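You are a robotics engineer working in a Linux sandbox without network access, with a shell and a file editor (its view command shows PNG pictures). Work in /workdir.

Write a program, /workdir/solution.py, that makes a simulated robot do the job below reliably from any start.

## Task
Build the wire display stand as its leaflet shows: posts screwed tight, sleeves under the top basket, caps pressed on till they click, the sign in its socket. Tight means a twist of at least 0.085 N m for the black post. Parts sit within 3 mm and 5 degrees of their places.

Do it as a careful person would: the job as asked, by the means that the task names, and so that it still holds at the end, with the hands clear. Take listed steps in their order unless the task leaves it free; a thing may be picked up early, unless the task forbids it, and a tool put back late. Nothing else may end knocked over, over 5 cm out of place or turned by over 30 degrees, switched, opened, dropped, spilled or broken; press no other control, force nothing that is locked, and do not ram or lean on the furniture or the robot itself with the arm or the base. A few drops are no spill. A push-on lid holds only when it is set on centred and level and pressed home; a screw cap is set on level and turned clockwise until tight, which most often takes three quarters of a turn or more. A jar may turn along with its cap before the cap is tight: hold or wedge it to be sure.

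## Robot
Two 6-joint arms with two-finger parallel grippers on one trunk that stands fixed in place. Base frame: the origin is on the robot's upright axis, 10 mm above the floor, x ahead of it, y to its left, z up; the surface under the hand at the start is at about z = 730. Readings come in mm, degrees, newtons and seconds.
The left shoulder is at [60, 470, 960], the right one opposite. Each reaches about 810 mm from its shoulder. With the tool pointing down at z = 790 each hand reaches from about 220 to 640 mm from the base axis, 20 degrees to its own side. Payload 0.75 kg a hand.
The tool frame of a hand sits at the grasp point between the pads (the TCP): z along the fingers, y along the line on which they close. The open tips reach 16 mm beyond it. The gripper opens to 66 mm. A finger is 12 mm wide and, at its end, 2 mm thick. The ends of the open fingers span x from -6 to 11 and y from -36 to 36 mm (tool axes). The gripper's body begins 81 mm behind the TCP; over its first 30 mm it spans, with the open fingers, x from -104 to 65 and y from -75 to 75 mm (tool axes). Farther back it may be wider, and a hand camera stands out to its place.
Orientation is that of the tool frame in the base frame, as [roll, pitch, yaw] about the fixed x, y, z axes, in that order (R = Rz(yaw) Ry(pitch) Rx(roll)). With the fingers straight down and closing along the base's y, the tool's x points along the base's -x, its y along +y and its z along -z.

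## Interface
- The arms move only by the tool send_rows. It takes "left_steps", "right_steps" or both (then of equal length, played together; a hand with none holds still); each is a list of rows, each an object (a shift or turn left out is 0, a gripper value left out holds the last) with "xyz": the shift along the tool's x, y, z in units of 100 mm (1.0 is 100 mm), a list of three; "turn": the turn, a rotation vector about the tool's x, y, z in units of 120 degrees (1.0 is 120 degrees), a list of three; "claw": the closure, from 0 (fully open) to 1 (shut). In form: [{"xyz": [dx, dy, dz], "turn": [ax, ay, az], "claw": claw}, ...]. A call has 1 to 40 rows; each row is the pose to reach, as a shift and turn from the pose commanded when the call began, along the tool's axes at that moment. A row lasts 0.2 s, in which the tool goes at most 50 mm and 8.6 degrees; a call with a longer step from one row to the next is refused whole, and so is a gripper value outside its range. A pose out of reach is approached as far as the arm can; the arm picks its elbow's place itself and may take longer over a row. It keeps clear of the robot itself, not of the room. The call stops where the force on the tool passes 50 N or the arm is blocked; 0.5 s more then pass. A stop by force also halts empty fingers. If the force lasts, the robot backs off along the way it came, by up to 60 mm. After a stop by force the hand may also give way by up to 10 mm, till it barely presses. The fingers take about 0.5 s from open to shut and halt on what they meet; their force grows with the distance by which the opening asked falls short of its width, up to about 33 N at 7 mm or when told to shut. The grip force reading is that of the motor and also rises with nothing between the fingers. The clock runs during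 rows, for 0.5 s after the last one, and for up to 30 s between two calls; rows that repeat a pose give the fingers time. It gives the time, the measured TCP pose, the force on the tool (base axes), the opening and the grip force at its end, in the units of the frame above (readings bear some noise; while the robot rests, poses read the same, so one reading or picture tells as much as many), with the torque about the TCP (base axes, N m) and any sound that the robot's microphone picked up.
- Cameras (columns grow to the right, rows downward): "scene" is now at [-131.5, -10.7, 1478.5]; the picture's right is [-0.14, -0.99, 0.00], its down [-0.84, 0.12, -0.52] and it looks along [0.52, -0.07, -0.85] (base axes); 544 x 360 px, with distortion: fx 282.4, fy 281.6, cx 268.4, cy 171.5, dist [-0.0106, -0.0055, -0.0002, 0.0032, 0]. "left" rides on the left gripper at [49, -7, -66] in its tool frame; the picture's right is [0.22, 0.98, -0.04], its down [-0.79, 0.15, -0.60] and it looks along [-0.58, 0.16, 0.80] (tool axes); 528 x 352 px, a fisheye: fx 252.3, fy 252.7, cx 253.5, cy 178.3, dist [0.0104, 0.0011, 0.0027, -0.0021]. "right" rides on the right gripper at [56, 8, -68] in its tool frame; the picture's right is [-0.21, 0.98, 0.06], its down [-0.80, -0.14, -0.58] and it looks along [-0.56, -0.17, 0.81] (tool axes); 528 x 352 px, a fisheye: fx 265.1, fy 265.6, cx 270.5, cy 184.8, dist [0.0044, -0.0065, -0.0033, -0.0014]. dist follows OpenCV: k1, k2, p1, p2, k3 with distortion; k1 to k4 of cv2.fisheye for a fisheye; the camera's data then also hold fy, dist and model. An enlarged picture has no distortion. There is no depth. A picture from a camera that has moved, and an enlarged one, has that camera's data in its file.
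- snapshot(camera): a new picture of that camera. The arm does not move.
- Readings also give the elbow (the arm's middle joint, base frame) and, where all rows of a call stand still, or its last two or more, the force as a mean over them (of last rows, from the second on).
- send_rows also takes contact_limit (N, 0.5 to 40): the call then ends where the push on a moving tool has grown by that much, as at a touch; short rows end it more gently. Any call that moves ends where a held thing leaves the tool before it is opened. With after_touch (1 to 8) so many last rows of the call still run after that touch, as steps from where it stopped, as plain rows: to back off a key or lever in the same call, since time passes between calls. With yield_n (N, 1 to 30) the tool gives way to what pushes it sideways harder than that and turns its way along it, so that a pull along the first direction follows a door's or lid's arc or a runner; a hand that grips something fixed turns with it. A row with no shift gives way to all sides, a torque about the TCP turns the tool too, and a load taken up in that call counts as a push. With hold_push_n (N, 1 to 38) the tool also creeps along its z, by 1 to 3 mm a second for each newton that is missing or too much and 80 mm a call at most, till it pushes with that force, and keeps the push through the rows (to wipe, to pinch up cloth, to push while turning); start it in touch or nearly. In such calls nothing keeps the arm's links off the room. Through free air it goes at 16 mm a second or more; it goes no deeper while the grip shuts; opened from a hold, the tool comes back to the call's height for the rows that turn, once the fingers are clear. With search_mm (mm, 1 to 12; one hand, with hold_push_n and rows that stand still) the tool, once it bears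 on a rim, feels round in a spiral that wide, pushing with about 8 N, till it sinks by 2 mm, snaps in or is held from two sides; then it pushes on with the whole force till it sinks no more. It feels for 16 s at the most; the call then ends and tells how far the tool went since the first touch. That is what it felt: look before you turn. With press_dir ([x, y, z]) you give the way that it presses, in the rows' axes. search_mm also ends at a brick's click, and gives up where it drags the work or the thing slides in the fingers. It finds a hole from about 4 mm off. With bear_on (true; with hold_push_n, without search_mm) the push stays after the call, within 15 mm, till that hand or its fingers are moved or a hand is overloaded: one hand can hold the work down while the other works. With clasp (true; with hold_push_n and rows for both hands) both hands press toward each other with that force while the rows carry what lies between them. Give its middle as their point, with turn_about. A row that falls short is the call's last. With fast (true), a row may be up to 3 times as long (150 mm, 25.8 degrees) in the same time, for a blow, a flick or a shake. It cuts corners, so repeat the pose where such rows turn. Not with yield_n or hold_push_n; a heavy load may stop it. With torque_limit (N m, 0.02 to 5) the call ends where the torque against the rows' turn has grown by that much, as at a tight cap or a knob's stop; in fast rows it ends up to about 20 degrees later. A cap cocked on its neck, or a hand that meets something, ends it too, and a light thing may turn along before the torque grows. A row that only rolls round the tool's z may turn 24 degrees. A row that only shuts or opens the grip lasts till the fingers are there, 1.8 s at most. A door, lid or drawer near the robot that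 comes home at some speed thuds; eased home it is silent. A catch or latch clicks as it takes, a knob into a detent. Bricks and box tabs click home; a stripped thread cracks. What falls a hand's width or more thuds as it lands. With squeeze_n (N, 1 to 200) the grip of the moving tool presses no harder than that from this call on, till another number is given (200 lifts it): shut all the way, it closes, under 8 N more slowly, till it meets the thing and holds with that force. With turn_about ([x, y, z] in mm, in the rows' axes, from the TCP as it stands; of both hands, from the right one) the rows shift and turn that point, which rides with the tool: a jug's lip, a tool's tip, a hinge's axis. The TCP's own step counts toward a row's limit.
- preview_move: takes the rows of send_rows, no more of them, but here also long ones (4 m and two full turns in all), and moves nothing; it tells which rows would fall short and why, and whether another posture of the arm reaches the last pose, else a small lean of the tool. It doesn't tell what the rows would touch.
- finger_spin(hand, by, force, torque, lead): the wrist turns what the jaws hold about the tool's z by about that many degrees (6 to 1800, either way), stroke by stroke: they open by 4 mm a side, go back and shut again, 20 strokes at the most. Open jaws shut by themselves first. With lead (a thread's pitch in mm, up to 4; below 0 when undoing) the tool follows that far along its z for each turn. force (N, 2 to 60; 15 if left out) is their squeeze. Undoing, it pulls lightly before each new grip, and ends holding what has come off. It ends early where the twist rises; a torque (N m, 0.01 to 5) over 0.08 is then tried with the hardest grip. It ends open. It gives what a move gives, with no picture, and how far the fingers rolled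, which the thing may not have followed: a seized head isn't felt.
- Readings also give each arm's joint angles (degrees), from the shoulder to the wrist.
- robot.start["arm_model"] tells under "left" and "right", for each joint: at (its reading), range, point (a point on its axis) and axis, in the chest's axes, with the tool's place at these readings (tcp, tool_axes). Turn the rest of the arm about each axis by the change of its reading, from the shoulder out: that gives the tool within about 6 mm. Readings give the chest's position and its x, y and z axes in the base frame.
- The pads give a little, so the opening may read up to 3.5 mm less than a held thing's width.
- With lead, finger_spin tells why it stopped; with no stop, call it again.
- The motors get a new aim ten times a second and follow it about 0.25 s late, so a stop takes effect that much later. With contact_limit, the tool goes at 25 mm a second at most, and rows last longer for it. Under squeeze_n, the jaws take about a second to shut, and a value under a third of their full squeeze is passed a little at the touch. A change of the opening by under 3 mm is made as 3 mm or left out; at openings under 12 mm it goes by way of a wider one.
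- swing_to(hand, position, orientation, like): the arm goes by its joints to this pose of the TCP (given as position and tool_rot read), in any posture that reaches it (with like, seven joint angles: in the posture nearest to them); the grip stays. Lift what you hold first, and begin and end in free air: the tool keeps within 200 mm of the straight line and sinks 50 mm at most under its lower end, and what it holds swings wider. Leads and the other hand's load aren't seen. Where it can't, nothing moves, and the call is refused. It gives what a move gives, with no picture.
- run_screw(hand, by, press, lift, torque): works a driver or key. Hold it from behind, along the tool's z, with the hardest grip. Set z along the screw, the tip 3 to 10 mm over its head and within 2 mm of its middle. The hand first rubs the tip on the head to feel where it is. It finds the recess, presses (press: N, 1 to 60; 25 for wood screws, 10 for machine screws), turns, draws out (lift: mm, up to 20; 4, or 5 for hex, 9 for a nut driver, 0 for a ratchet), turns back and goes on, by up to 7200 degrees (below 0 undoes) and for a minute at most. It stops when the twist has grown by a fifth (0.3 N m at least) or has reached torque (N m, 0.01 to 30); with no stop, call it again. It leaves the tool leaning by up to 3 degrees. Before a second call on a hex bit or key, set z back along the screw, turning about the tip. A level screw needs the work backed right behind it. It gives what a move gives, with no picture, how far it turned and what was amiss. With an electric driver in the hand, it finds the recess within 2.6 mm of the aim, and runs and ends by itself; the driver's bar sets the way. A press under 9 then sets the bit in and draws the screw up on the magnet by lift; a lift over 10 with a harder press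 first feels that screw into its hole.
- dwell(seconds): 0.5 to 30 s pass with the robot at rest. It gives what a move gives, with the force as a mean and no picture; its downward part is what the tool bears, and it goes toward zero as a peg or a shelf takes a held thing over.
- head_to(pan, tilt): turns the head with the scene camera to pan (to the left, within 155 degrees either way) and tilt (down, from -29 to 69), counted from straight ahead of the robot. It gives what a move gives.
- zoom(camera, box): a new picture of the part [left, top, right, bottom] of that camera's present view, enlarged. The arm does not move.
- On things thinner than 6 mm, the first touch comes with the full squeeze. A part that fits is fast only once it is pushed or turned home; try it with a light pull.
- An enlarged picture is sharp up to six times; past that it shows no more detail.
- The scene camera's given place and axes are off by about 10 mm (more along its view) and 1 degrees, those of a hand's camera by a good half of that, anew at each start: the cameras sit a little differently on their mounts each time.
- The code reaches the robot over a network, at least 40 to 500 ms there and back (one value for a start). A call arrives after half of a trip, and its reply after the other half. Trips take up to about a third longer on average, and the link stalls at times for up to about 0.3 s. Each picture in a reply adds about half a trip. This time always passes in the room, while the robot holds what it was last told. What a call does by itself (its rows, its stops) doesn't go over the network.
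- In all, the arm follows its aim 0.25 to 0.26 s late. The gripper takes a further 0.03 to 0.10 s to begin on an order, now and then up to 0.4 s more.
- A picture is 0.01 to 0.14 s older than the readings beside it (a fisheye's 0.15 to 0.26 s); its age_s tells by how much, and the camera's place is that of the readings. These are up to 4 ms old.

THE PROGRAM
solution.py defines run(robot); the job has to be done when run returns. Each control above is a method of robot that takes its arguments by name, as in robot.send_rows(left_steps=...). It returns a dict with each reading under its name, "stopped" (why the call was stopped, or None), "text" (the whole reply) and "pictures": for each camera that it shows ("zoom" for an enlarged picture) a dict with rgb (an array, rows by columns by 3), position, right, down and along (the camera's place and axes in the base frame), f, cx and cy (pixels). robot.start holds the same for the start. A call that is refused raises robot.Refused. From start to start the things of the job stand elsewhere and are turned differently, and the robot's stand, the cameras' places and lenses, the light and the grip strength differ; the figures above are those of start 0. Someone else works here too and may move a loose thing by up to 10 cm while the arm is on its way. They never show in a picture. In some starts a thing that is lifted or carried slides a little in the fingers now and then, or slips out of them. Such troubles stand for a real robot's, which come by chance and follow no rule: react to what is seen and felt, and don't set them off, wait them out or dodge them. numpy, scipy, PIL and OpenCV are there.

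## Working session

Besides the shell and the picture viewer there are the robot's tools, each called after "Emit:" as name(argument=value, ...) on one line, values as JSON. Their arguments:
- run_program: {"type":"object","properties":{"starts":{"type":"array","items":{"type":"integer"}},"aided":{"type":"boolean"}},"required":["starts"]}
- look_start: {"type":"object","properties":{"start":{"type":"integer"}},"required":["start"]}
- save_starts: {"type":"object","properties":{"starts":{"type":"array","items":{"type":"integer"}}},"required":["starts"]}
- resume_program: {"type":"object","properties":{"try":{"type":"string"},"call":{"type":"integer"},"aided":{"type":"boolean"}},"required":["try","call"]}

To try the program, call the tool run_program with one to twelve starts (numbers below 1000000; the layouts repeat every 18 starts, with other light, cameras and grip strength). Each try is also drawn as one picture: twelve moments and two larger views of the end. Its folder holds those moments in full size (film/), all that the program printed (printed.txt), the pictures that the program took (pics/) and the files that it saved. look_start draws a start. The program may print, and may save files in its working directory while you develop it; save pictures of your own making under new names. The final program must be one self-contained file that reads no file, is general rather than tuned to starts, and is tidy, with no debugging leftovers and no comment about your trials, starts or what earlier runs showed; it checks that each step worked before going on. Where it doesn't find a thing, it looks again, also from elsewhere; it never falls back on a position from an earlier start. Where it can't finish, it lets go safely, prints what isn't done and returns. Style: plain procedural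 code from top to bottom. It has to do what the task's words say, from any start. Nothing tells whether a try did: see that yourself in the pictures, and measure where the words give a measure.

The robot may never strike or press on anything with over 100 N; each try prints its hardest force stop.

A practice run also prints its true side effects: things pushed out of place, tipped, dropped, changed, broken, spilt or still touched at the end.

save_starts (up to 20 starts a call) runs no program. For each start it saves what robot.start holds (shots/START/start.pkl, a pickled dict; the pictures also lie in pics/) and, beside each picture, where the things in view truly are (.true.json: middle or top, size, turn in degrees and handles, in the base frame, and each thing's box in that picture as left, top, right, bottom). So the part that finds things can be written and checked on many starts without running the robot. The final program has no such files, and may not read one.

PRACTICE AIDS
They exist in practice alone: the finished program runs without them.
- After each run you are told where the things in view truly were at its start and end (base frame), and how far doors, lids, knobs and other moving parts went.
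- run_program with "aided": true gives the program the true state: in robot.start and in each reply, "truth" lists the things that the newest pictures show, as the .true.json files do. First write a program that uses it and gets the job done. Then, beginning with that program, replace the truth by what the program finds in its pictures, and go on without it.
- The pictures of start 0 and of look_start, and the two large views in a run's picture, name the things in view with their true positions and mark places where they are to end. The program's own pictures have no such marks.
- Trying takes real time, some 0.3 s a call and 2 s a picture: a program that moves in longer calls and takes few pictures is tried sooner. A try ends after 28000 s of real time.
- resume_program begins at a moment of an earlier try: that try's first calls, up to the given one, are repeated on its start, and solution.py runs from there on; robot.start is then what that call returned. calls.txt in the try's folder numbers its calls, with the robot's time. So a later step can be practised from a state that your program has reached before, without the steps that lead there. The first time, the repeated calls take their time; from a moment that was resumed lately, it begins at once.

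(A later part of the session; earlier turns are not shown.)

```bash
cd /workdir && sed -n 330,666p src/skills.py
```

```text
    for hand in HANDS:
        thing = job[hand]["load"]
        if thing and thing["kind"] in ROUND:
            prisms = obstacles(job) + later_obstacles(job, thing["kind"])
            spots, room = table_spots(job, thing["kind"], grid(np.arange(320, 600, 28), np.arange(-400, 460, 28), (0,)), prisms)
            put(job, hand, spots[room > min(25, room.max() - 10)])
        elif thing:
            put(job, hand, job["base"]["pose"] @ job["parking"] if thing is job["basket"] else thing["home"])


def drag_by(job, thing, way):
    """Slide the board or the holder a little along the table, by a part that stands in it. Returns how far that part went."""
    kind = thing["kind"]
    tools = thing["pose"] @ twins_of(kind)[:, None] @ inverse(holds_of(job, kind)[0])
    costs = np.array([hold_costs(job, hand, kind, thing["pose"], obstacles(job, [thing]))
                      + hold_costs(job, hand, kind, shift(way) @ thing["pose"], obstacles(job, things_of(job, kind)))
                      - 12 * (tools[..., :3, 1] @ unit(way)) ** 2 for hand in HANDS])
    if costs.min() == np.inf:
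        raise Trouble("no hand can push the %s aside" % kind)
    side, twin, hold = np.unravel_index(costs.argmin(), costs.shape)
    hand = HANDS[side]
    take_hold(job, hand, thing, tools[twin, hold])
    job[hand]["load"], thing["state"] = None, "loose"
    start = true_tool(job, hand)
    glide(job, hand, shift(way + UP) @ start, 3.0, learn=False)
    settle(job, hand, shift(way + UP) @ start, within=2.5, height=3.0, tries=2)
    went = pose_gap(true_tool(job, hand), start)[:3] * [1, 1, 0]
    thing["pose"] = shift(went) @ thing["pose"]
    set_grip(job, hand, OPENING[kind])
    rise(job, hand, LIFT[kind])
    return went


# ---------------------------------------------------------------- putting parts on the stand

PROBE = {"post": 6.0, "sleeve": 6.0, "cap": 5.0, "basket": 8.0, "sign": 5.0}
SEARCH_STEP = {"post": 0.7, "sleeve": 0.55, "cap": 0.5, "basket": 1.0, "sign": 0.3}
LEVER = {"basket": 1.5, "sign": 0.15}
SIGN_PLAY = doubt_of((3.5, 1.0, 1.0), (1.0, 0.7, 2.0), shift(-9 * UP))
MOST_OVERHANG = 2.8
SHOULDER_DOWN = np.eye(6)[1]
LOOSE_HOLD = 21.0
PROOF_TWIST = 0.095     # N m that a post has to stand; 0.085 are asked


def watch(job, hand, thing, target, drop):
    """Bring a hand's camera to see the other hand's work from the side, clear of its way down. Tells whether it found a place."""
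    set_grip(job, hand, FULL_OPENING)
    distances = (260, 300, 340) if thing["kind"] == "basket" else (130, 160, 200, 250, 300)
    q, cameras = viewpoints(job, hand, target, distances, (-60, -30, 0, 30, 60), 18.0, job["things"])
    clear = gap_to_other_arm(job, hand, q, hand_balls(job, hand), drop) > 15
    if not clear.any():
        return False
    q, cameras, worker = q[clear], cameras[clear], OTHER[hand]
    sight = np.linspace(target + 22 * unit(cameras - target), cameras, 24, axis=1)
    balls = placed_balls(true_tool(job, worker), hand_balls(job, worker, job[worker]["width"]))
    blocked = np.minimum((length(sight[:, :, None] - balls[:, :3]) - balls[:, 3]).min((1, 2)),
                         ball_gaps(np.insert(sight[:, 2:], 3, 0.0, axis=-1), obstacles(job)).min(-1))
    lens, mount = dict(job[hand]["lens"], width=FULL_OPENING), job[hand]["mount"]
    above = project(lens, apply(inverse(forward(hand, q) @ mount), target + np.outer((10, 25, 45), UP)))
    behind_fingers = sample(hidden_pixels(lens, mount), above, 255).sum(-1) / 255
    ways = unit(cameras - target)
    own_way = unit(apply(true_tool(job, worker) @ job[worker]["mount"], ORIGIN) - target)
    cost = (length(cameras - target) / 80 + np.maximum(14 - blocked, 0) / 4 + 2 * (ways @ own_way) ** 2 + behind_fingers
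            + 6 * (ways[:, 2] - 0.6) ** 2 + posture_cost(q) / 4 + askance_cost(cameras, [thing]))
    travel(job, hand, q[np.argmin(cost + variety(job, len(q)))])
    return True


def insert(job, hand, corner=0):
    """Lower the load onto its seat: at each rim line it up by sight, feel whether it sinks, and try close by till it does."""
    thing = job[hand]["load"]
    kind, thing["corner"] = thing["kind"], corner
    base, job["heard"] = job["basket" if kind == "sign" else "base"], ""
    rims = np.array([ENTRY[kind]] + [SLEEVE_TOP - FLANGE] * (kind == "basket")) * job["scale"]
    park(job, OTHER[hand])
    look(job, [hand], [thing], outer_points(job, carried(job, hand)))
    prisms = obstacles(job) if kind == "post" else later_obstacles(job, kind, (), corner if kind in ROUND else None)
    check_grip(job, hand)
    place = inverse(base["pose"]) @ stance_for(job, hand, seat(job, kind, corner), rims[0] + LOOK_GAP, prisms)

    def tool_at(height, aside=(0, 0)):
        return base["pose"] @ shift([*aside, height]) @ place @ inverse(thing["held"])

    def offset():
        return apply(inverse(base["pose"]) @ true_tool(job, hand) @ thing["held"], ORIGIN) - place[:3, 3]

    def see(hands, load_too=True):
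        size = {"basket": (120, 70, 25), "sign": (45, 10, 40), "post": (25, 25, 60)}.get(kind, (18, 18, 45))
        seen = look(job, hands, [thing, base], around(base["pose"] @ place @ shift(rims[0] * UP), *size))
        if not seen[1] or (load_too and not seen[0]):
            raise Trouble("the %s or the stand is not to be seen where it should be" % kind)

    def sinks(rim, aside):
        check_grip(job, hand)
        see(eyes)
        mouth = thing["held"][:3, 3]
        glide(job, hand, tool_at(rim + 3.5, aside), 3.0, mouth)
        if kind not in ROUND:
            see(eyes)
        settle(job, hand, tool_at(rim + 3, aside), mouth, 0.7 * SEARCH_STEP[kind], 1.2, 8, LEVER.get(kind, 0.0))
        before = offset() - rim * UP  #dev
        nudge(job, hand, pose_gap(tool_at(rim - PROBE[kind], aside), true_tool(job, hand), mouth), mouth, LEVER.get(kind, 0.0), False, 4)
        note(job, "probe", kind, attempt, before, offset() - rim * UP, job[hand]["force"])  #dev
        if offset()[2] < rim - 0.5 * PROBE[kind]:
            see(eyes)
            note(job, "seen", offset() - rim * UP, pose_gap(thing["pose"], base["pose"] @ place)[3:])  #dev
        return offset()[2] < rim - 0.5 * PROBE[kind] and length(offset()[:2]) < (3 if kind == "post" else 5)

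    come_above(job, hand, tool_at(rims[0]), LOOK_GAP)
    eyes = [hand] + [OTHER[hand]] * watch(job, OTHER[hand], carried(job, hand), apply(base["pose"] @ place, rims[0] * UP), offset()[2])
    unsettle(base, (0.2, 0.2, 0.7), (2, 2, 1))
    see(eyes, False)
    glide(job, hand, tool_at(rims[0] + LOOK_GAP - 3), 3.0)
    for rim in rims:
        for attempt in range(16):
            aside = SEARCH_STEP[kind] * np.sqrt(max(attempt - 1, 0) * (1 + job["attempt"] % 2)) * rot_z(137.5 * attempt)[:2, 0]
            aside[1] *= 1 + attempt / 10 * (kind == "sign")
            if sinks(rim, aside):
                break
            glide(job, hand, shift((rim + 10 - offset()[2]) * UP) @ true_tool(job, hand), 4.0, learn=False)
        else:
            raise Trouble("the %s does not go onto its seat" % kind)
    if kind not in ("post", "cap"):
        glide(job, hand, tool_at(rim - 18 if kind == "sleeve" else -1, aside), 2.5, thing["held"][:3, 3], learn=False)
        note(job, "down", offset(), job[hand]["force"])  #dev
    if kind == "sign" and len(eyes) > 1:
        unsettle(thing, 0.0, (0, 4, 0))
        see(eyes[1:])
        note(job, "witness", offset())  #dev
        if abs(offset()[1] - 0.4) > 2.8:
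            rise(job, hand, LIFT[kind])
            raise Trouble("the sign has gone down beside its socket")
    let_go(job, hand, "placed")
    thing["pose"] = base["pose"] @ place if kind == "sleeve" else thing["pose"]
    rise(job, hand, rims[0] + 10 if kind == "basket" else LIFT[kind])
    thing["doubt"] = SIGN_PLAY if kind == "sign" else doubt_of(1.5, (1.0, 1.0, 2.0))
    unsettle(base, (0.1, 0.1, 0.5), (1.5, 1.5, 0.5))
    see(eyes)
    note(job, "placed", kind, seat_error(job, thing))  #dev


def seat_error(job, thing):
    """How far a part stands beside and above its seat, and how far it leans."""
    frame = inverse(seat(job, thing["kind"], thing["corner"])) @ thing["pose"]
    return np.array([length(frame[:2, 3]), frame[2, 3], tilt_of(frame)])


def sits_right(job, thing, proud=0.0):
    """Whether a part is seen on its seat, with some more play for one that is not yet home."""
    beside, above, lean = seat_error(job, thing)
    return beside < 3.0 + proud / 3 and -4.0 < above < 3.0 + proud and lean < 4.0 + proud


def nearer_hand(job, thing):
    """The empty hand whose shoulder is nearer to a thing; the other one is drawn back."""
    hand = min(HANDS, key=lambda hand: (bool(job[hand]["load"]), length(thing["pose"][:3, 3] - SHOULDER[hand])))
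    park(job, OTHER[hand])
    return hand


def is_on_seat(job, thing, proud=0.0):
    """Whether a part sits right; where the last look says no, closer ones from other sides decide."""
    cameras, seen = [], False
    while not sits_right(job, thing, proud) and len(cameras) < 3:
        unsettle(thing, 1.0, 2.0)
        unsettle(job["base"], (0.2, 0.2, 0.7), (2, 2, 1))
        seen |= inspect(job, nearer_hand(job, thing), [thing, job["base"]], cameras)
        note(job, "second look", thing["kind"], seen, seat_error(job, thing))  #dev
    if cameras and not seen:
        raise Trouble("the %s is not to be seen on its seat" % thing["kind"])
    return sits_right(job, thing, proud)


def roll(job, hand, degrees, step, **options):
    """Turn the hand about its fingers, clockwise as it looks. Tells whether it went all the way."""
    turns = np.linspace(0, SIDE[hand] * degrees, 1 + int(np.ceil(abs(degrees) / step + 1e-9)))[1:]
    return play(job, hand, job[hand]["aim"] + np.outer(turns, np.eye(6)[5]), **options)


def steady(job, hand, post):
    """Set a hand's fingers loosely round another corner, so that the stand cannot turn with the post. Tells whether it got there."""
    top = apply(post["pose"], UP * POST_LENGTH * job["scale"])
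    forearm = arm_balls(OTHER[hand], true_joints(job, OTHER[hand]), np.zeros((0, 4)))
    swept = [prism(top, 0, (0, 0), radius, top[2] + bottom, top[2] + 220) for radius, bottom in ((100, 25), (140, 55))]
    swept += [prism(ball, 0, (0, 0), 60, ball[2] - 120, ball[2] + 60) for ball in forearm]
    posts, choices = in_state(things_of(job, "post"), "fitted"), []
    for thing in [job["base"]] + posts:
        kind = thing["kind"]
        tools = thing["pose"] @ twins_of(kind)[:, None] @ inverse(holds_of(job, kind)[0])
        spots = apply(tools, pads_of(kind))[..., :2]
        askew = np.sum(tools[..., :2, 1] * unit(spots - top[:2]), axis=-1)
        costs = hold_costs(job, hand, kind, thing["pose"], obstacles(job, [thing]) + swept) + 20 * askew ** 2
        costs[np.abs(askew) > 0.6] = np.inf
        for part in [post] + posts * (kind == "base"):
            costs[length(spots - part["pose"][:2, 3]) < 30] = np.inf
        choices.append((costs.min(), tools.reshape(-1, 4, 4)[np.argmin(costs + variety(job, costs.shape))]))
    cost, tool = min(choices, key=lambda choice: choice[0])
    note(job, "steady", hand, [choice[0] for choice in choices], 180 - tilt_of(tool), length(tool[:2, 3] - top[:2]))  #dev
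    if cost > 30 or job["attempt"] > 2:
        return False
    set_grip(job, hand, OPENING["base"])
    unsettle(job["base"], (0.5, 0.5, 1.0), (3, 3, 1.5))
    close_in(job, hand, job["base"], tool, LIFT["base"])
    set_grip(job, hand, LOOSE_HOLD)
    return True


def screw_in(job, post):
    """Turn a post down its stud, stroke by stroke, till it takes well over the twist that is asked."""
    base, pads = job["base"], UP * PAD_DEPTH["post"]
    across = np.array([SHOULDER[hand][1] * pose_gap(post["pose"], base["pose"])[1] < 0 for hand in HANDS])
    costs = upright_costs(job, base["pose"])[:, post["corner"]] + 1.5 * across
    hand = HANDS[costs.argmin()] if costs.min() < np.inf else nearer_hand(job, post)

    def grasp():
        return upright_over(hand, seat(job, "post", post["corner"]) @ shift(UP * (GRASP_HEIGHT["post"] * job["scale"] + 2))) @ shift(-pads)

    park(job, OTHER[hand])
    set_grip(job, hand, 30.0)
    come_above(job, hand, grasp(), 30.0)
    steadied, down = steady(job, OTHER[hand], post), False
    enough, tugs = (0.17, 5) if steadied else (0.125, 3)
    unsettle(base, (0.2, 0.2, 0.7), (2, 2, 1))
    for stroke in range(12):
        unsettle(base, (0.1, 0.1, 1.0), (1.5, 1.5, 0.7), post["pose"])
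        if not look(job, [hand], [base], outer_points(job, base))[0] and not stroke:
            raise Trouble("the stand is not where it was")
        if not stroke:
            settle(job, hand, shift(27 * UP) @ grasp(), pads, 2.5, 5.0)
            slide_to(job, hand, grasp(), 4.0)
        roll(job, hand, (-25 if down else -138) - SIDE[hand] * job[hand]["q"][5], 22.0)
        gap = settle(job, hand, pose(true_tool(job, hand)[:3, :3], grasp()[:3, 3]), within=1.0, height=2.0)
        if length(gap) > 6 or not 0.7 < set_grip(job, hand, 0.0) / THICKNESS["post"] / job["scale"] < 1.15:
            raise Trouble("the post is not between the fingers")
        play(job, hand, [command_for(job, hand, true_joints(job, hand), 0.8 * SHOULDER_DOWN)])
        free = roll(job, hand, 50, 2.5, torque_limit=PROOF_TWIST) if down else roll(job, hand, 270, 6.9, torque_limit=0.08)
        twists = [job[hand]["torque"][2]]
        while not free and len(twists) <= tugs and min(twists[-2:]) < enough:
            roll(job, hand, 2.5, 1.0)
            twists.append(job[hand]["torque"][2])
        note(job, "stroke", stroke, gap, free, job[hand]["q"][5], np.array(twists), pose_gap(grasp(), true_tool(job, hand))[:3])  #dev
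        set_grip(job, hand, 28.0)
        if not free and (down or min(twists[-2:]) >= enough):
            break
        down = not free
    else:
        raise Trouble("the post does not get tight")
    if steadied:
        set_grip(job, OTHER[hand], OPENING["base"])
        rise(job, OTHER[hand], LIFT["base"])
    rise(job, hand, 30.0)
    unsettle(base, (0.1, 0.1, 2.5), (1.5, 1.5, 0.5), post["pose"])
    post.update(pose=seat(job, "post", post["corner"]) @ shift(UP), doubt=doubt_of(0.5, (1.5, 1.5, 2.0)))
    roll(job, hand, -SIDE[hand] * job[hand]["q"][5] + 0.1, 22.0)
    look(job, [hand], [post, base], around(post["pose"] @ shift(45 * UP), 30, 30, 100))
    note(job, "screwed", seat_error(job, post))  #dev


def press_home(job, cap):
    """Press a cap with the shut fingertips, harder and harder, till it clicks."""
    hand, base = nearer_hand(job, cap), job["base"]
    leans = np.arange(0.0, 25, 4)
    stances = leaned(hand, upright_over(hand, shift(cap["pose"][:3, 3] + 40 * UP)), leans)
    lean = leans[np.argmin(np.nan_to_num(posture_cost(joints_for(hand, stances)), nan=99.0) + (leans / 14) ** 2)]
    tips = np.array([min(2.5 + lean / 2, 6.0), 0.0, 16.0])

    def tool_at(gap):
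        upright = pose(base["pose"][:3, :3], apply(cap["pose"], UP * (CAP_TOP * job["scale"] + gap)))
        return leaned(hand, upright_over(hand, upright), lean) @ shift(-tips)

    set_grip(job, hand, OPENING["cap"])
    come_above(job, hand, tool_at(0), 14.0)
    unsettle(base, (0.1, 0.1, 0.5), (1.5, 1.5, 1.0))
    unsettle(cap, 0.5, 1.2)
    if not look(job, [hand], [cap, base], around(cap["pose"], 35, 35, 35))[0]:
        raise Trouble("the cap is not on its post")
    set_grip(job, hand, 0.0)
    slide_to(job, hand, tool_at(4), 3.0)
    settle(job, hand, tool_at(3), tips, 1.0)
    glide(job, hand, tool_at(-1), 1.5, tips, learn=False)
    touch, q = job[hand]["aim"], true_joints(job, hand)
    for force in (10, 16, 22, 28, 34, 40, 46, 52):
        job[hand]["push"] = force
        done = play(job, hand, np.linspace(job[hand]["aim"], command_for(job, hand, q, SHOULDER_DOWN), 4)[1:])
        clicked = "snap" in job["heard"] or "click" in job["heard"]
        note(job, "press", force, pose_gap(true_tool(job, hand), tool_at(0), tips)[:3], job[hand]["force"], clicked)  #dev
        if clicked or not done:
            break
    job[hand]["push"] = 0.0
    play(job, hand, np.linspace(job[hand]["aim"], touch, 6)[1:])
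    rise(job, hand, 25.0)
    set_grip(job, hand, OPENING["cap"])
    cap.update(pose=seat(job, "cap", cap["corner"]) @ shift(UP), doubt=doubt_of(1.0, (1.5, 1.5, 3.0)))
    if not look(job, [hand], [cap, base], around(cap["pose"], 35, 35, 35))[0]:
        raise Trouble("the cap is not on its post")
    note(job, "pressed", seat_error(job, cap))  #dev
    if not clicked and job["attempt"] < 3:
        raise Trouble("the cap does not click")
    if not clicked:
        job["unsure"].append("a cap was pressed as hard as the arm can, but no click was heard")


def overhang(job, sign):
    """How far the sign's top edge stands off its place, across the socket."""
    return abs(apply(inverse(seat(job, "sign")) @ sign["pose"], UP * SIGN_TOP * job["scale"])[1])


def set_upright(job, sign):
    """Tip a sign that leans in its socket's play back between the fingers."""
    def see():
        sign["doubt"] = SIGN_PLAY
        unsettle(job["basket"], (0.1, 0.1, 0.5), (1.5, 1.5, 0.5))
        if not look(job, eyes, [sign, job["basket"]], around(sign["pose"] @ shift(30 * UP), 60, 10, 45))[1]:
            raise Trouble("the stand is not where it was")

    costs = np.array([hold_costs(job, hand, "sign", seat(job, "sign"), obstacles(job, [sign])) for hand in HANDS])
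    if costs.min() == np.inf:
        raise Trouble("no hand can reach the sign")
    side, twin, hold = np.unravel_index(costs.argmin(), costs.shape)
    hand, grasp = HANDS[side], twins_of("sign")[twin] @ inverse(holds_of(job, "sign")[0][hold])
    park(job, OTHER[hand])
    set_grip(job, hand, 36.0)
    come_above(job, hand, seat(job, "sign") @ grasp, LIFT["sign"])
    eyes = [hand] + [OTHER[hand]] * watch(job, OTHER[hand], sign, apply(sign["pose"], 30 * UP), LIFT["sign"] + 30)
    see()
    for opening in (5.0, 0.0, 5.0, 0.0):
        slide_to(job, hand, seat(job, "sign") @ grasp, 4.0)
        settle(job, hand, seat(job, "sign") @ grasp, pads_of("sign"), 0.5, 3.0, lever=LEVER["sign"])
        set_grip(job, hand, opening)
        set_grip(job, hand, 36.0)
        rise(job, hand, LIFT["sign"])
        see()
        note(job, "overhang", overhang(job, sign))  #dev
        if overhang(job, sign) < MOST_OVERHANG:
            return
    raise Trouble("the sign leans in its socket")
```

```bash
cd /workdir && cat src/space.py src/world.py; grep -n '^def ' src/kin.py src/motion.py src/vis.py src/survey.py src/calib.py | cut -d: -f3- | tr '\n' ' ' | sed 's/def //g'
```

```text
# ---------------------------------------------------------------- keeping clear of things

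# Balls (x, y, z, radius) that cover one finger, from its pad outward, and the rest of the hand.
FINGER_BALLS = np.array([[0, 1, 13, 3], [5, 1, 13, 3], [-1, 2.5, 6, 4], [6, 2.5, 6, 4], [-3, 4, -2, 5], [8, 4, -2, 5],
                         [-5, 6, -12, 6.5], [9, 6, -12, 6.5], [-8, 10, -25, 9], [10, 10, -25, 9],
                         [-11, 16, -42, 13], [12, 16, -42, 13], [-13, 20, -62, 18], [13, 20, -62, 18]])
HAND_BALLS = np.vstack([grid((-6, 6), (-61, -44, -27, 27, 44, 61), (-89,), (16,)), grid((-15, 15), (-12, 12), (-96,), (22,)),
                        [[-88, -8, -115, 32], [-88, 8, -115, 32], [-50, 0, -135, 25], [42, 0, -110, 16],
                         [0, 0, -125, 40], [0, 0, -160, 38], [0, 0, -200, 38]]])
JOINT_TRAVEL = np.array([9.0, 9.0, 7.0, 3.0, 4.5, 2.5])     # mm that the hand goes for a degree of each joint


def prism(centre, yaw, half, rounding, bottom, top):
    """An upright obstacle whose ground plan is a rectangle, widened all round by the rounding."""
    return [centre[0], centre[1], np.cos(np.radians(yaw)), np.sin(np.radians(yaw)), *half, rounding, bottom, top]


def ball_gaps(balls, prisms):
    """Distance of each ball from the nearest prism."""
    x, y, z, radius = np.moveaxis(balls, -1, 0).astype(np.float32)
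    gap = np.full(x.shape, 1000.0, np.float32)
    for cx, cy, c, s, half_x, half_y, rounding, bottom, top in np.float32(prisms):
        along = np.maximum(np.abs(c * (x - cx) + s * (y - cy)) - half_x, 0)
        across = np.maximum(np.abs(c * (y - cy) - s * (x - cx)) - half_y, 0)
        beside = np.maximum(np.sqrt(along ** 2 + across ** 2) - rounding, 0)
        beyond = np.maximum(np.maximum(bottom - z, z - top), 0)
        gap = np.minimum(gap, np.sqrt(beside ** 2 + beyond ** 2))
    return gap - radius


def placed_balls(frame, balls):
    centres = apply(frame, balls[:, :3])
    return np.concatenate([centres, np.broadcast_to(balls[:, 3:], centres.shape[:-1] + (1,))], -1)


def hand_balls(job, hand, opening=None):
    """Balls that cover a hand, in the tool's frame: as it is now with its load, or empty at a given opening."""
    arm = job[hand]
    finger = FINGER_BALLS + [0, (arm["width"] if opening is None else opening) / 2, 0, 0]
    camera = np.append(apply(arm["mount"], [0, 0, -9.0]), 15.0)
    balls = [finger, finger * [1, -1, 1, 1], HAND_BALLS, [camera, (camera + [42, 0, -110, 11]) / 2]]
    if opening is None and arm["load"]:
        balls.append(placed_balls(arm["load"]["held"], thing_balls(job, arm["load"]["kind"])))
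    return np.vstack(balls)


def arm_balls(hand, q, balls):
    tool, points, _ = chain(hand, q)
    share = np.linspace(0.15, 1.0, 7)[:, None]
    fore = points[..., 3:4, :] * (1 - share) + points[..., 2:3, :] * share
    return np.concatenate([placed_balls(tool, balls), np.insert(fore, 3, 38.0, axis=-1)], -2)


def clearance(job, hand, q, balls, prisms):
    """Least distance of an arm at joint angles q from the prisms."""
    return ball_gaps(arm_balls(hand, q, balls), prisms).min(-1)


def gap_to_other_arm(job, hand, q, balls, drop=0.0):
    """Least distance of an arm at joint angles q from the other one, which may yet come down by the given drop."""
    mine = arm_balls(hand, q, balls).astype(np.float32)
    gap = np.full(mine.shape[:-1], 1000.0)
    for ball in arm_balls(OTHER[hand], true_joints(job, OTHER[hand]), hand_balls(job, OTHER[hand])).astype(np.float32):
        x, y, z = np.moveaxis(mine[..., :3] - ball[:3], -1, 0)
        gap = np.minimum(gap, np.sqrt(x ** 2 + y ** 2 + (z - np.clip(z, -drop, 0)) ** 2) - ball[3])
    return (gap - mine[..., 3]).min(-1) - 10.0


def free_room(job, hand, q, balls, prisms):
    return np.minimum(clearance(job, hand, q, balls, prisms), gap_to_other_arm(job, hand, q, balls))


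def waypoints(hand, ends, count, chance):
    """Postures by chance round the way between two, and right above both, in the order of the detour that they make."""
    spread = np.array([12, 12, 15, 25, 25, 30]) * chance.uniform(0.2, 2.0, (count, 1))
    between = ends[0] + (ends[1] - ends[0]) * np.clip(chance.uniform(-0.3, 1.3, (count, 1)), 0, 1)
    between += spread * (chance.normal(size=(count, 6)) - [0, 1, 0.3, 0, 0, 0])
    tools, rises = forward(hand, ends)[np.arange(count) % 2], chance.uniform(0.15, 1, (count, 1)) ** 2
    above = pose(rot_of(15 * rises * chance.normal(size=(count, 3))) @ tools[:, :3, :3],
                 tools[:, :3, 3] + 250 * rises * chance.normal(UP, 0.25, (count, 3)))
    q = np.vstack([np.clip(between, JOINT_LOW, JOINT_HIGH), joints_for(hand, above[:count // 3])])
    q = q[(np.abs(q[:, 4]) > 10) & (q[:, 2] < 142) & (forward(hand, q)[:, 0, 3] > 190)]
    return q[np.argsort(length((q[:, None] - ends) * JOINT_TRAVEL).sum(1))]


def route(job, hand, goal):
    """Joint angles to pass, one after the other, on a clear way to the goal."""
    ends, balls, prisms = np.array([true_joints(job, hand), goal]), hand_balls(job, hand), obstacles(job)

    def gaps(q):
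        return np.stack([clearance(job, hand, q, balls, prisms), gap_to_other_arm(job, hand, q, balls)], -1)

    def is_clear(first, last):
        qs = np.linspace(first, last, 3 + int(length((last - first) * JOINT_TRAVEL) / 12))
        heights = forward(hand, qs)[:, 2, 3]
        needed = np.min(at_ends - 1.0 + length((qs[:, None] - ends) * JOINT_TRAVEL)[..., None] * margin / 240, axis=1)
        too_heavy = last[1] < first[1] - 1 and burden(job, hand, qs[-len(qs) // 2:])[:, 1].max() > SHOULDER_STRENGTH
        return heights.min() > min(heights[0], heights[-1]) - 30 and not too_heavy and np.all(gaps(qs) >= np.minimum(needed, margin))

    at_ends = gaps(ends)
    for count, margin in ((150, 20.0), (400, 12.0), (900, 6.0)):
        if is_clear(*ends):
            return [goal]
        nodes = waypoints(hand, ends, count, job["chance"])
        nodes = np.vstack([ends, nodes[(gaps(nodes).min(-1) > margin + 6) & (burden(job, hand, nodes)[:, 1] < SHOULDER_STRENGTH)]])
        links, groups = np.zeros((len(nodes),) * 2), np.arange(len(nodes))
        for new in range(2, len(nodes)):
            spans = length((nodes[:new] - nodes[new]) * JOINT_TRAVEL)
            for old in {0, 1, *np.argsort(spans)[:4]}:
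                pair = [new, old] if groups[old] == groups[1] else [old, new]
                if groups[0] != groups[1] and groups[old] != groups[new] and is_clear(*nodes[pair]):
                    links[old, new], groups[groups == groups[new]] = spans[old], groups[old]
        if groups[0] == groups[1]:
            onward, path = dijkstra(links, directed=False, indices=1, return_predecessors=True)[1], [0]
            while path[-1] != 1:
                path.append(onward[path[-1]])
                if len(path) > 2 and is_clear(nodes[path[-3]], nodes[path[-1]]):
                    del path[-2]
            return nodes[path[1:]]
    job["goal"] = hand, goal  #dev
    mark(job, "route-%d" % job["robot"].n)  #dev
    raise Trouble("the %s arm finds no clear way" % hand)


def thing_balls(job, kind):
    """Balls that cover a thing, in its own frame."""
    if kind in ("base", "basket"):
        balls = grid(np.linspace(-110, 110, 9), np.linspace(-60, 60, 5), (12,), (14,))
        if kind == "base":
            balls = np.vstack([balls + [0, 0, SHELF_HEIGHT, 0], balls - [0, 0, 4, 3], np.insert(CORNERS + 57 * UP, 3, 11.0, axis=1)])
    elif kind == "sign":
        balls = np.vstack([grid(np.linspace(-42, 42, 6), (0,), (38, 53, 68), (8,)), grid((-5, 5), (0,), (6, 18), (6,))])
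    else:
        balls = {"post": grid((0,), (0,), np.linspace(9, 141, 11), (9.5,)), "cap": np.array([[0, 0, 8, 12.0]]),
                 "sleeve": np.array([[0, 0, 9, 15.0], [0, 0, 17, 12.0]])}[kind]
    return balls * job["scale"]


def box_in(frame, centre, half, rounding, bottom, top):
    """A prism given in a frame that stands about upright."""
    middle = apply(frame, [*centre[:2], (bottom + top) / 2])
    return prism(middle, yaw_of(frame), half, rounding, frame[2, 3] + bottom, frame[2, 3] + top)


# Front and left side from the table's corner, bottom and top: the side table's slab and frame, and what stands on it.
SIDE_TABLE = ((-50, -10, 130, 162), (-20, -40, -700, 162), (180, -40, 0, 210), (180, -80, 0, 700), (70, -260, 0, 300),
              (40, 130, 490, 700))


def room_prisms(job):
    """The table, the robot's bench, the leaflet, and the higher table with its lamp beyond the table's right edge."""
    corner = shift(UP * job["table"]) @ job["corner"]
    return [prism((600, 0), 0, (2000, 2000), 0, 0, job["table"]),
            prism((-100, 0), 0, (310, 2000), 0, 0, 840),
            prism((1290, 0), 0, (500, 2000), 0, 0, job["table"] + 300),
            *(box_in(corner, (front + 500, left - 500), (500, 500), 0, bottom, top) for front, left, bottom, top in SIDE_TABLE)]


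def thing_prisms(job, kind, frame):
    """Prisms that cover a thing, and the room under the basket, where a hand would be caught."""
    if tilt_of(frame) > 20:
        return [prism(ball, 0, (0, 0), ball[3], ball[2] - ball[3], ball[2] + ball[3])
                for ball in placed_balls(frame, thing_balls(job, kind))]
    boxes = {"base": [(0, 0, 112, 62, 0, SHELF_HEIGHT, SHELF_HEIGHT + 24)] + [(x, y, 0, 0, 13, 0, STUD_TOP) for x, y, _ in CORNERS],
             "basket": [(0, 0, 112, 62, 0, -120, 24), (0, 66, 14, 6, 0, 0, 26)] + [(x, y, 0, 0, 14, -120, 24) for x, y, _ in CORNERS],
             "sign": [(0, 0, 50, 2 + 0.4 * tilt_of(frame), 0, PLATE_FOOT, SIGN_TOP), (0, 0, TONGUE, 2, 0, 0, PLATE_FOOT)],
             "post": [(0, 0, 0, 0, 10, 0, POST_LENGTH)], "sleeve": [(0, 0, 0, 0, 13, 0, 26)], "cap": [(0, 0, 0, 0, 11, 0, 16)]}
    return [box_in(frame, box[:2], box[2:4], *box[4:]) for box in np.array(boxes[kind]) * job["scale"]]


def fixture_prisms(fixture):
    return [box_in(fixture["pose"] @ frame, (0, 0), half, 0, -BOARD_TOP, top) for frame, half, top in fixture["boxes"]]


def obstacles(job, ignore=()):
    """All that stands in the arms' way. Till the table has been surveyed, the arms keep high above it."""
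    prisms = room_prisms(job) + [prism((740, 0), 0, (500, 2000), 0, 0, job["table"] + 165)] * (not job["surveyed"])
    for thing in job["fixtures"] + job["things"]:
        if thing["state"] not in ("held", "lost") and not any(thing is other for other in ignore):
            prisms += fixture_prisms(thing) if "boxes" in thing else thing_prisms(job, thing["kind"], thing["pose"])
    return prisms
rot_about(axis, deg): rot_x(deg): rot_y(deg): rot_z(deg): rot_of(vector): vector_of(rot): pose(rot, position=ORIGIN): shift(position): inverse(frame): apply(frame, points): length(v): unit(v): wrap(deg, period=360.0): angle_of(y, x): yaw_of(frame): tilt_of(frame): grid(*axes): pose_gap(goal, frame, point=ORIGIN): chain(hand, q): forward(hand, q): jacobian(hand, q, point=ORIGIN): joints_for(hand, tool): solve_near(hand, goal, q, point=ORIGIN): tool_rot(heading, tilt, roll=0.0): bearing(hand, point): gravity_torques(hand, q, kg=0.0, centre=ORIGIN): burden(job, hand, q): note_readings(job, reply): rest(job): joint_errors(errors, gravity, way): true_joints(job, hand): true_tool(job, hand): command_for(job, hand, q, way): swing_to_command(job, hand, command): play(job, hand, commands, opening=None, **options): follow(job, hand, path, learn=True, **options): straight_joints(hand, q, goal, step, point=ORIGIN): glide(job, hand, goal, step=10.0, point=ORIGIN, **options): nudge(job, hand, wanted, point=ORIGIN, lever=0.0, learn=True, rows=1): settle(job, hand, goal, point=ORIGIN, within=0.8, height=1.5, tries=8, lever=0.0): swing(job, hand, q, halvings=3): travel(job, hand, goal): set_grip(job, hand, opening): middle_pixel(pic): project(pic, points): rays(pic, pixels): pixels_of(pic, points): sample(image, pixels, outside=None): disc(radius): hidden_pixels(pic, mount): locate_camera(job, pic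): take_picture(job, hand, points=None, least=45): tints(pic): is_red(colours, least): moved(frame, rods): circle_axes(rods): silhouette(pic, shape, frame, fine=1): outline(pic, rods): contour_pixels(pic, points, tangents, normals): visible_outline(pic, shape, frame, hidden): find_edges(pic, image, points, tangents, normals, reach, contrast=0.03): fit_shape(pic, image, shape, frame, doubt, reaches, hidden=None, start=None): motion_in(frame): doubt_of(degrees, millimetres, frame=np.eye(4)): paint_share(pic, points, hidden): search_shape(pic, image, shape, paint, frame, doubt, hidden): search_level(pic, rods, frame, reach, swing, hidden): covered_by(job, pic, things): measure(job, pic, thing, doubt): colour_masks(pic): plan_view(job, views, height, in_front=(), aslant=False): on_plan(layer, points): blurred(layer, radius): patches(mask): peaks(score, least, apart): map_table(job, views): inland(job): find_bars(job, layer, half, beside, least): find_bands(job, views, height): find_signs(job, views): find_lying_posts(job, views): find_posts(job, views): find_small_parts(job, views, kind): likeness(job, views, thing): find_kind(job, views, kind, known, ruled_out): map_fixtures(job, views): look_over(job, places, cameras): places_to_see(job): read_views(job, views, ruled_out): survey(job): park(job, hand): viewpoints(job, hand, target, distances, rolls=(0,), margin=22.0, ignore=()): variety(job, shape): askance_cost(cameras, things): face(job, hand, target, distances=(200, 250, 300, 360, 440), avoid=(), things=()): search_shelf(pic, rods, frames, hidden, blurs): fit_shelf(job, pic, kind, frame, reaches=(5, 3, 2, 1.5, 1.5), hidden=None, freedom=1.0): shelves_in(job, pic): use_unknowns(job, unknowns): sighting_slopes(job, hand, kind, q, gravity, way): solve_unknowns(job, first_guess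, sightings): find_shelves(job): calibrate(job): 
```

```bash
cd /workdir && cp -r src src_057 && sed -n '/^def tool_rot/,/^def /p' src/kin.py && cat tmp/ed.py && sed -n '/^def measure/,$p' src/vis.py && sed -n '/^def find_lying_posts/,/^def map_fixtures/p' src/survey.py
```

```text
def tool_rot(heading, tilt, roll=0.0):
    """Tool axes: fingers tilted from straight down toward the heading, then rolled about themselves."""
    return rot_z(heading) @ rot_y(180.0 - tilt) @ rot_z(roll)


def bearing(hand, point):
def sub(f,a,b):
    f='/workdir/src/%s.py'%f; s=open(f).read(); assert s.count(a)==1,(f,s.count(a),a); open(f,'w').write(s.replace(a,b))
def func(f,name,new):
    """replace a top-level function (or delete it if new is empty)"""
    import re
    f='/workdir/src/%s.py'%f; s=open(f).read(); m=re.search(r'^def %s\(.*?(?=^\S|\Z)'%name,s[0:],re.S|re.M)
    a=s.index('def %s('%name); m=re.search(r'^[^\s]',s[a+4:],re.M) ; 
    rest=s[a:].split('\n'); k=1
    while k<len(rest) and (rest[k]=='' or rest[k][0] in ' \t'): k+=1
    tail='\n'.join(rest[k:]); new=new.strip('\n')
    open(f,'w').write((s[:a]+(new+'\n\n\n' if new else '')+tail).rstrip('\n')+'\n')
def measure(job, pic, thing, doubt):
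    """Fit a thing to a picture near where it is thought to be, leaving out what stands in front of it.

    The base is fitted together with the black parts that are fast on it.
    """
    def distance(one):
        return length(outer_points(job, one).mean(0) - pic["pose"][:3, 3]) - 100 * (one["state"] == "held")

    rods, lines = shape_of(job, thing["kind"])
    joined = [part for part in things_of(job, "post", "basket") if part["state"] == "fitted" and thing is job["base"]]
    for part in joined:
        rods = np.vstack([rods, moved(inverse(thing["pose"]) @ part["pose"], rods_of(job, part["kind"]))])
    in_front = [other for other in things_of(job, "basket", *WANTED) if not any(other is one for one in joined + [thing])
                and other["state"] != "lost" and distance(other) < distance(thing) + 150 * (thing["kind"] not in WANTED)]
    hidden = covered_by(job, pic, in_front)
    image = tints(pic) if thing["kind"] in WANTED else tints(pic).max(-1)
    frame = inverse(pic["pose"]) @ thing["pose"]
    paint = np.reshape([points * job["scale"] for points, face in PAINT.get(thing["kind"], [])
                        if frame[:3, :3] @ face @ unit(apply(frame, points.mean(0))) < -0.25], (-1, 3))
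    edge_on = thing["kind"] == "sign" and not len(paint)
    if edge_on:
        rods, lines = shape_of(job, "plate")
        if job[pic["hand"]]["load"] is thing and abs(inverse(frame)[1, 3]) < 9:
            hidden &= ~silhouette(pic, shape_of(job, "ridge"), frame)
    starts = [search_shape(pic, image, (rods, lines), paint, frame, doubt, hidden)]
    if thing["kind"] not in WANTED:
        starts.append(frame)
        if doubt[3, 3] > 12 and (thing is job["base"] or thing["state"] != "fitted"):
            starts.append(search_level(pic, rods_of(job, thing["kind"]), starts[0], 30, 6, hidden))
    fits = [fit_shape(pic, image, (rods, lines), frame, doubt, (6, 4, 2.5, 1.5, 1.5), hidden, start) for start in starts]
    fit = fits[np.argmax([fit["share"] - handicap for fit, handicap in zip(fits, (0.0, 0.02, 0.05))])]
    if thing["kind"] == "sign" and not edge_on and paint_share(pic, apply(fit["pose"], paint), hidden) < 0.5:
        fit["share"] = 0.0
    return dict(fit, pose=pic["pose"] @ fit["pose"], sure=not edge_on)
def find_lying_posts(job, views):
    dark = blurred(plan_view(job, views, 10)[..., DARK], 4) * (inland(job) > 0)
    return [frame @ pose(rot_y(89.0), np.array([-POST_LENGTH / 2, 0, 8]) * job["scale"]) for frame in find_bars(job, dark, 72, (17, 24), 0.15)]


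def find_posts(job, views):
    dark = [plan_view(job, views, BOARD_TOP + height * job["scale"])[..., DARK] for height in (RING_TOP, POST_LENGTH - 5)]
    score = blurred(np.minimum(*dark), 4) - 0.7 * blurred(dark[1], 24) - blurred(plan_view(job, views, HOLDER_TOP)[..., BLUE], 18)
    return [shift([*place, job["table"] + BOARD_TOP]) for place in peaks(score * (inland(job) > 15), 0.25, 35)]


def find_small_parts(job, views, kind):
    colour, height = {"cap": (RED, 10), "sleeve": (GREY, 11)}[kind]
    layer = plan_view(job, views, height, in_state(things_of(job, "sign"), "loose"))
    blob = blurred(layer[..., colour], 10)
    ring = on_plan(blurred(layer[..., colour], 5), PLAN + circle(27, 0)[:24, None, None, :2])
    surround = 1.5 * ndimage.grey_opening(blob, footprint=disc(24 / CELL)) + np.minimum(ring[:12], ring[12:]).max(0) + ring.mean(0)
    score = blob - surround / 2 - blurred(layer[..., BLUE], 7)
    return [shift([*place, job["table"] + BOARD_TOP / 2]) for place in peaks(score * (inland(job) > -8), 0.22, 24)]


def likeness(job, views, thing):
    """How well a supposed thing's outline shows in the nearest pictures, and where they put it."""
    middle = outer_points(job, thing).mean(0)
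    views = sorted(views, key=lambda pic: length(pic["pose"][:3, 3] - middle) + 4.0 * sample(pic["hidden"], pixels_of(pic, middle), 255))
    fits = [measure(job, pic, thing, doubt_of(2, (3, 3, 1.5))) for pic in views[:5]]
    shares = np.array([fit["share"] * (fit["count"] > 8) for fit in fits])
    best = np.argsort(shares)[-3:]
    return shares[best].mean(), pose(thing["pose"][:3, :3], np.median([fits[i]["pose"][:3, 3] for i in best], axis=0))


def find_kind(job, views, kind, known, ruled_out):
    """Likeness and pose of the things of one kind that the views show, the surest first."""
    if kind in ("sleeve", "cap"):
        frames = find_small_parts(job, views, kind)
    else:
        frames = {"sign": find_signs, "post": find_posts}[kind](job, views)
    if kind == "post" and job["begun"]:
        frames += find_lying_posts(job, views)
    checked = [likeness(job, views, {"kind": kind, "pose": frame, "state": "loose"}) for frame in known + frames]
    note(job, "found", kind, PEAKS, np.array([one[0] for one in checked]))  #dev
    PEAKS.clear()  #dev
    found = [(0.0, frame) for frame in ruled_out]
    for rank in sorted(range(len(checked)), key=lambda rank: 0.03 * max(rank - len(known), -2) - checked[rank][0]):
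        share, frame = checked[rank]
        if share > (0.15 if job["begun"] else 0.3) and all(length(frame[:2, 3] - other[:2, 3]) > 18 for _, other in found):
            found.append((share, frame))
    return found[len(ruled_out):]


def map_fixtures(job, views):
```

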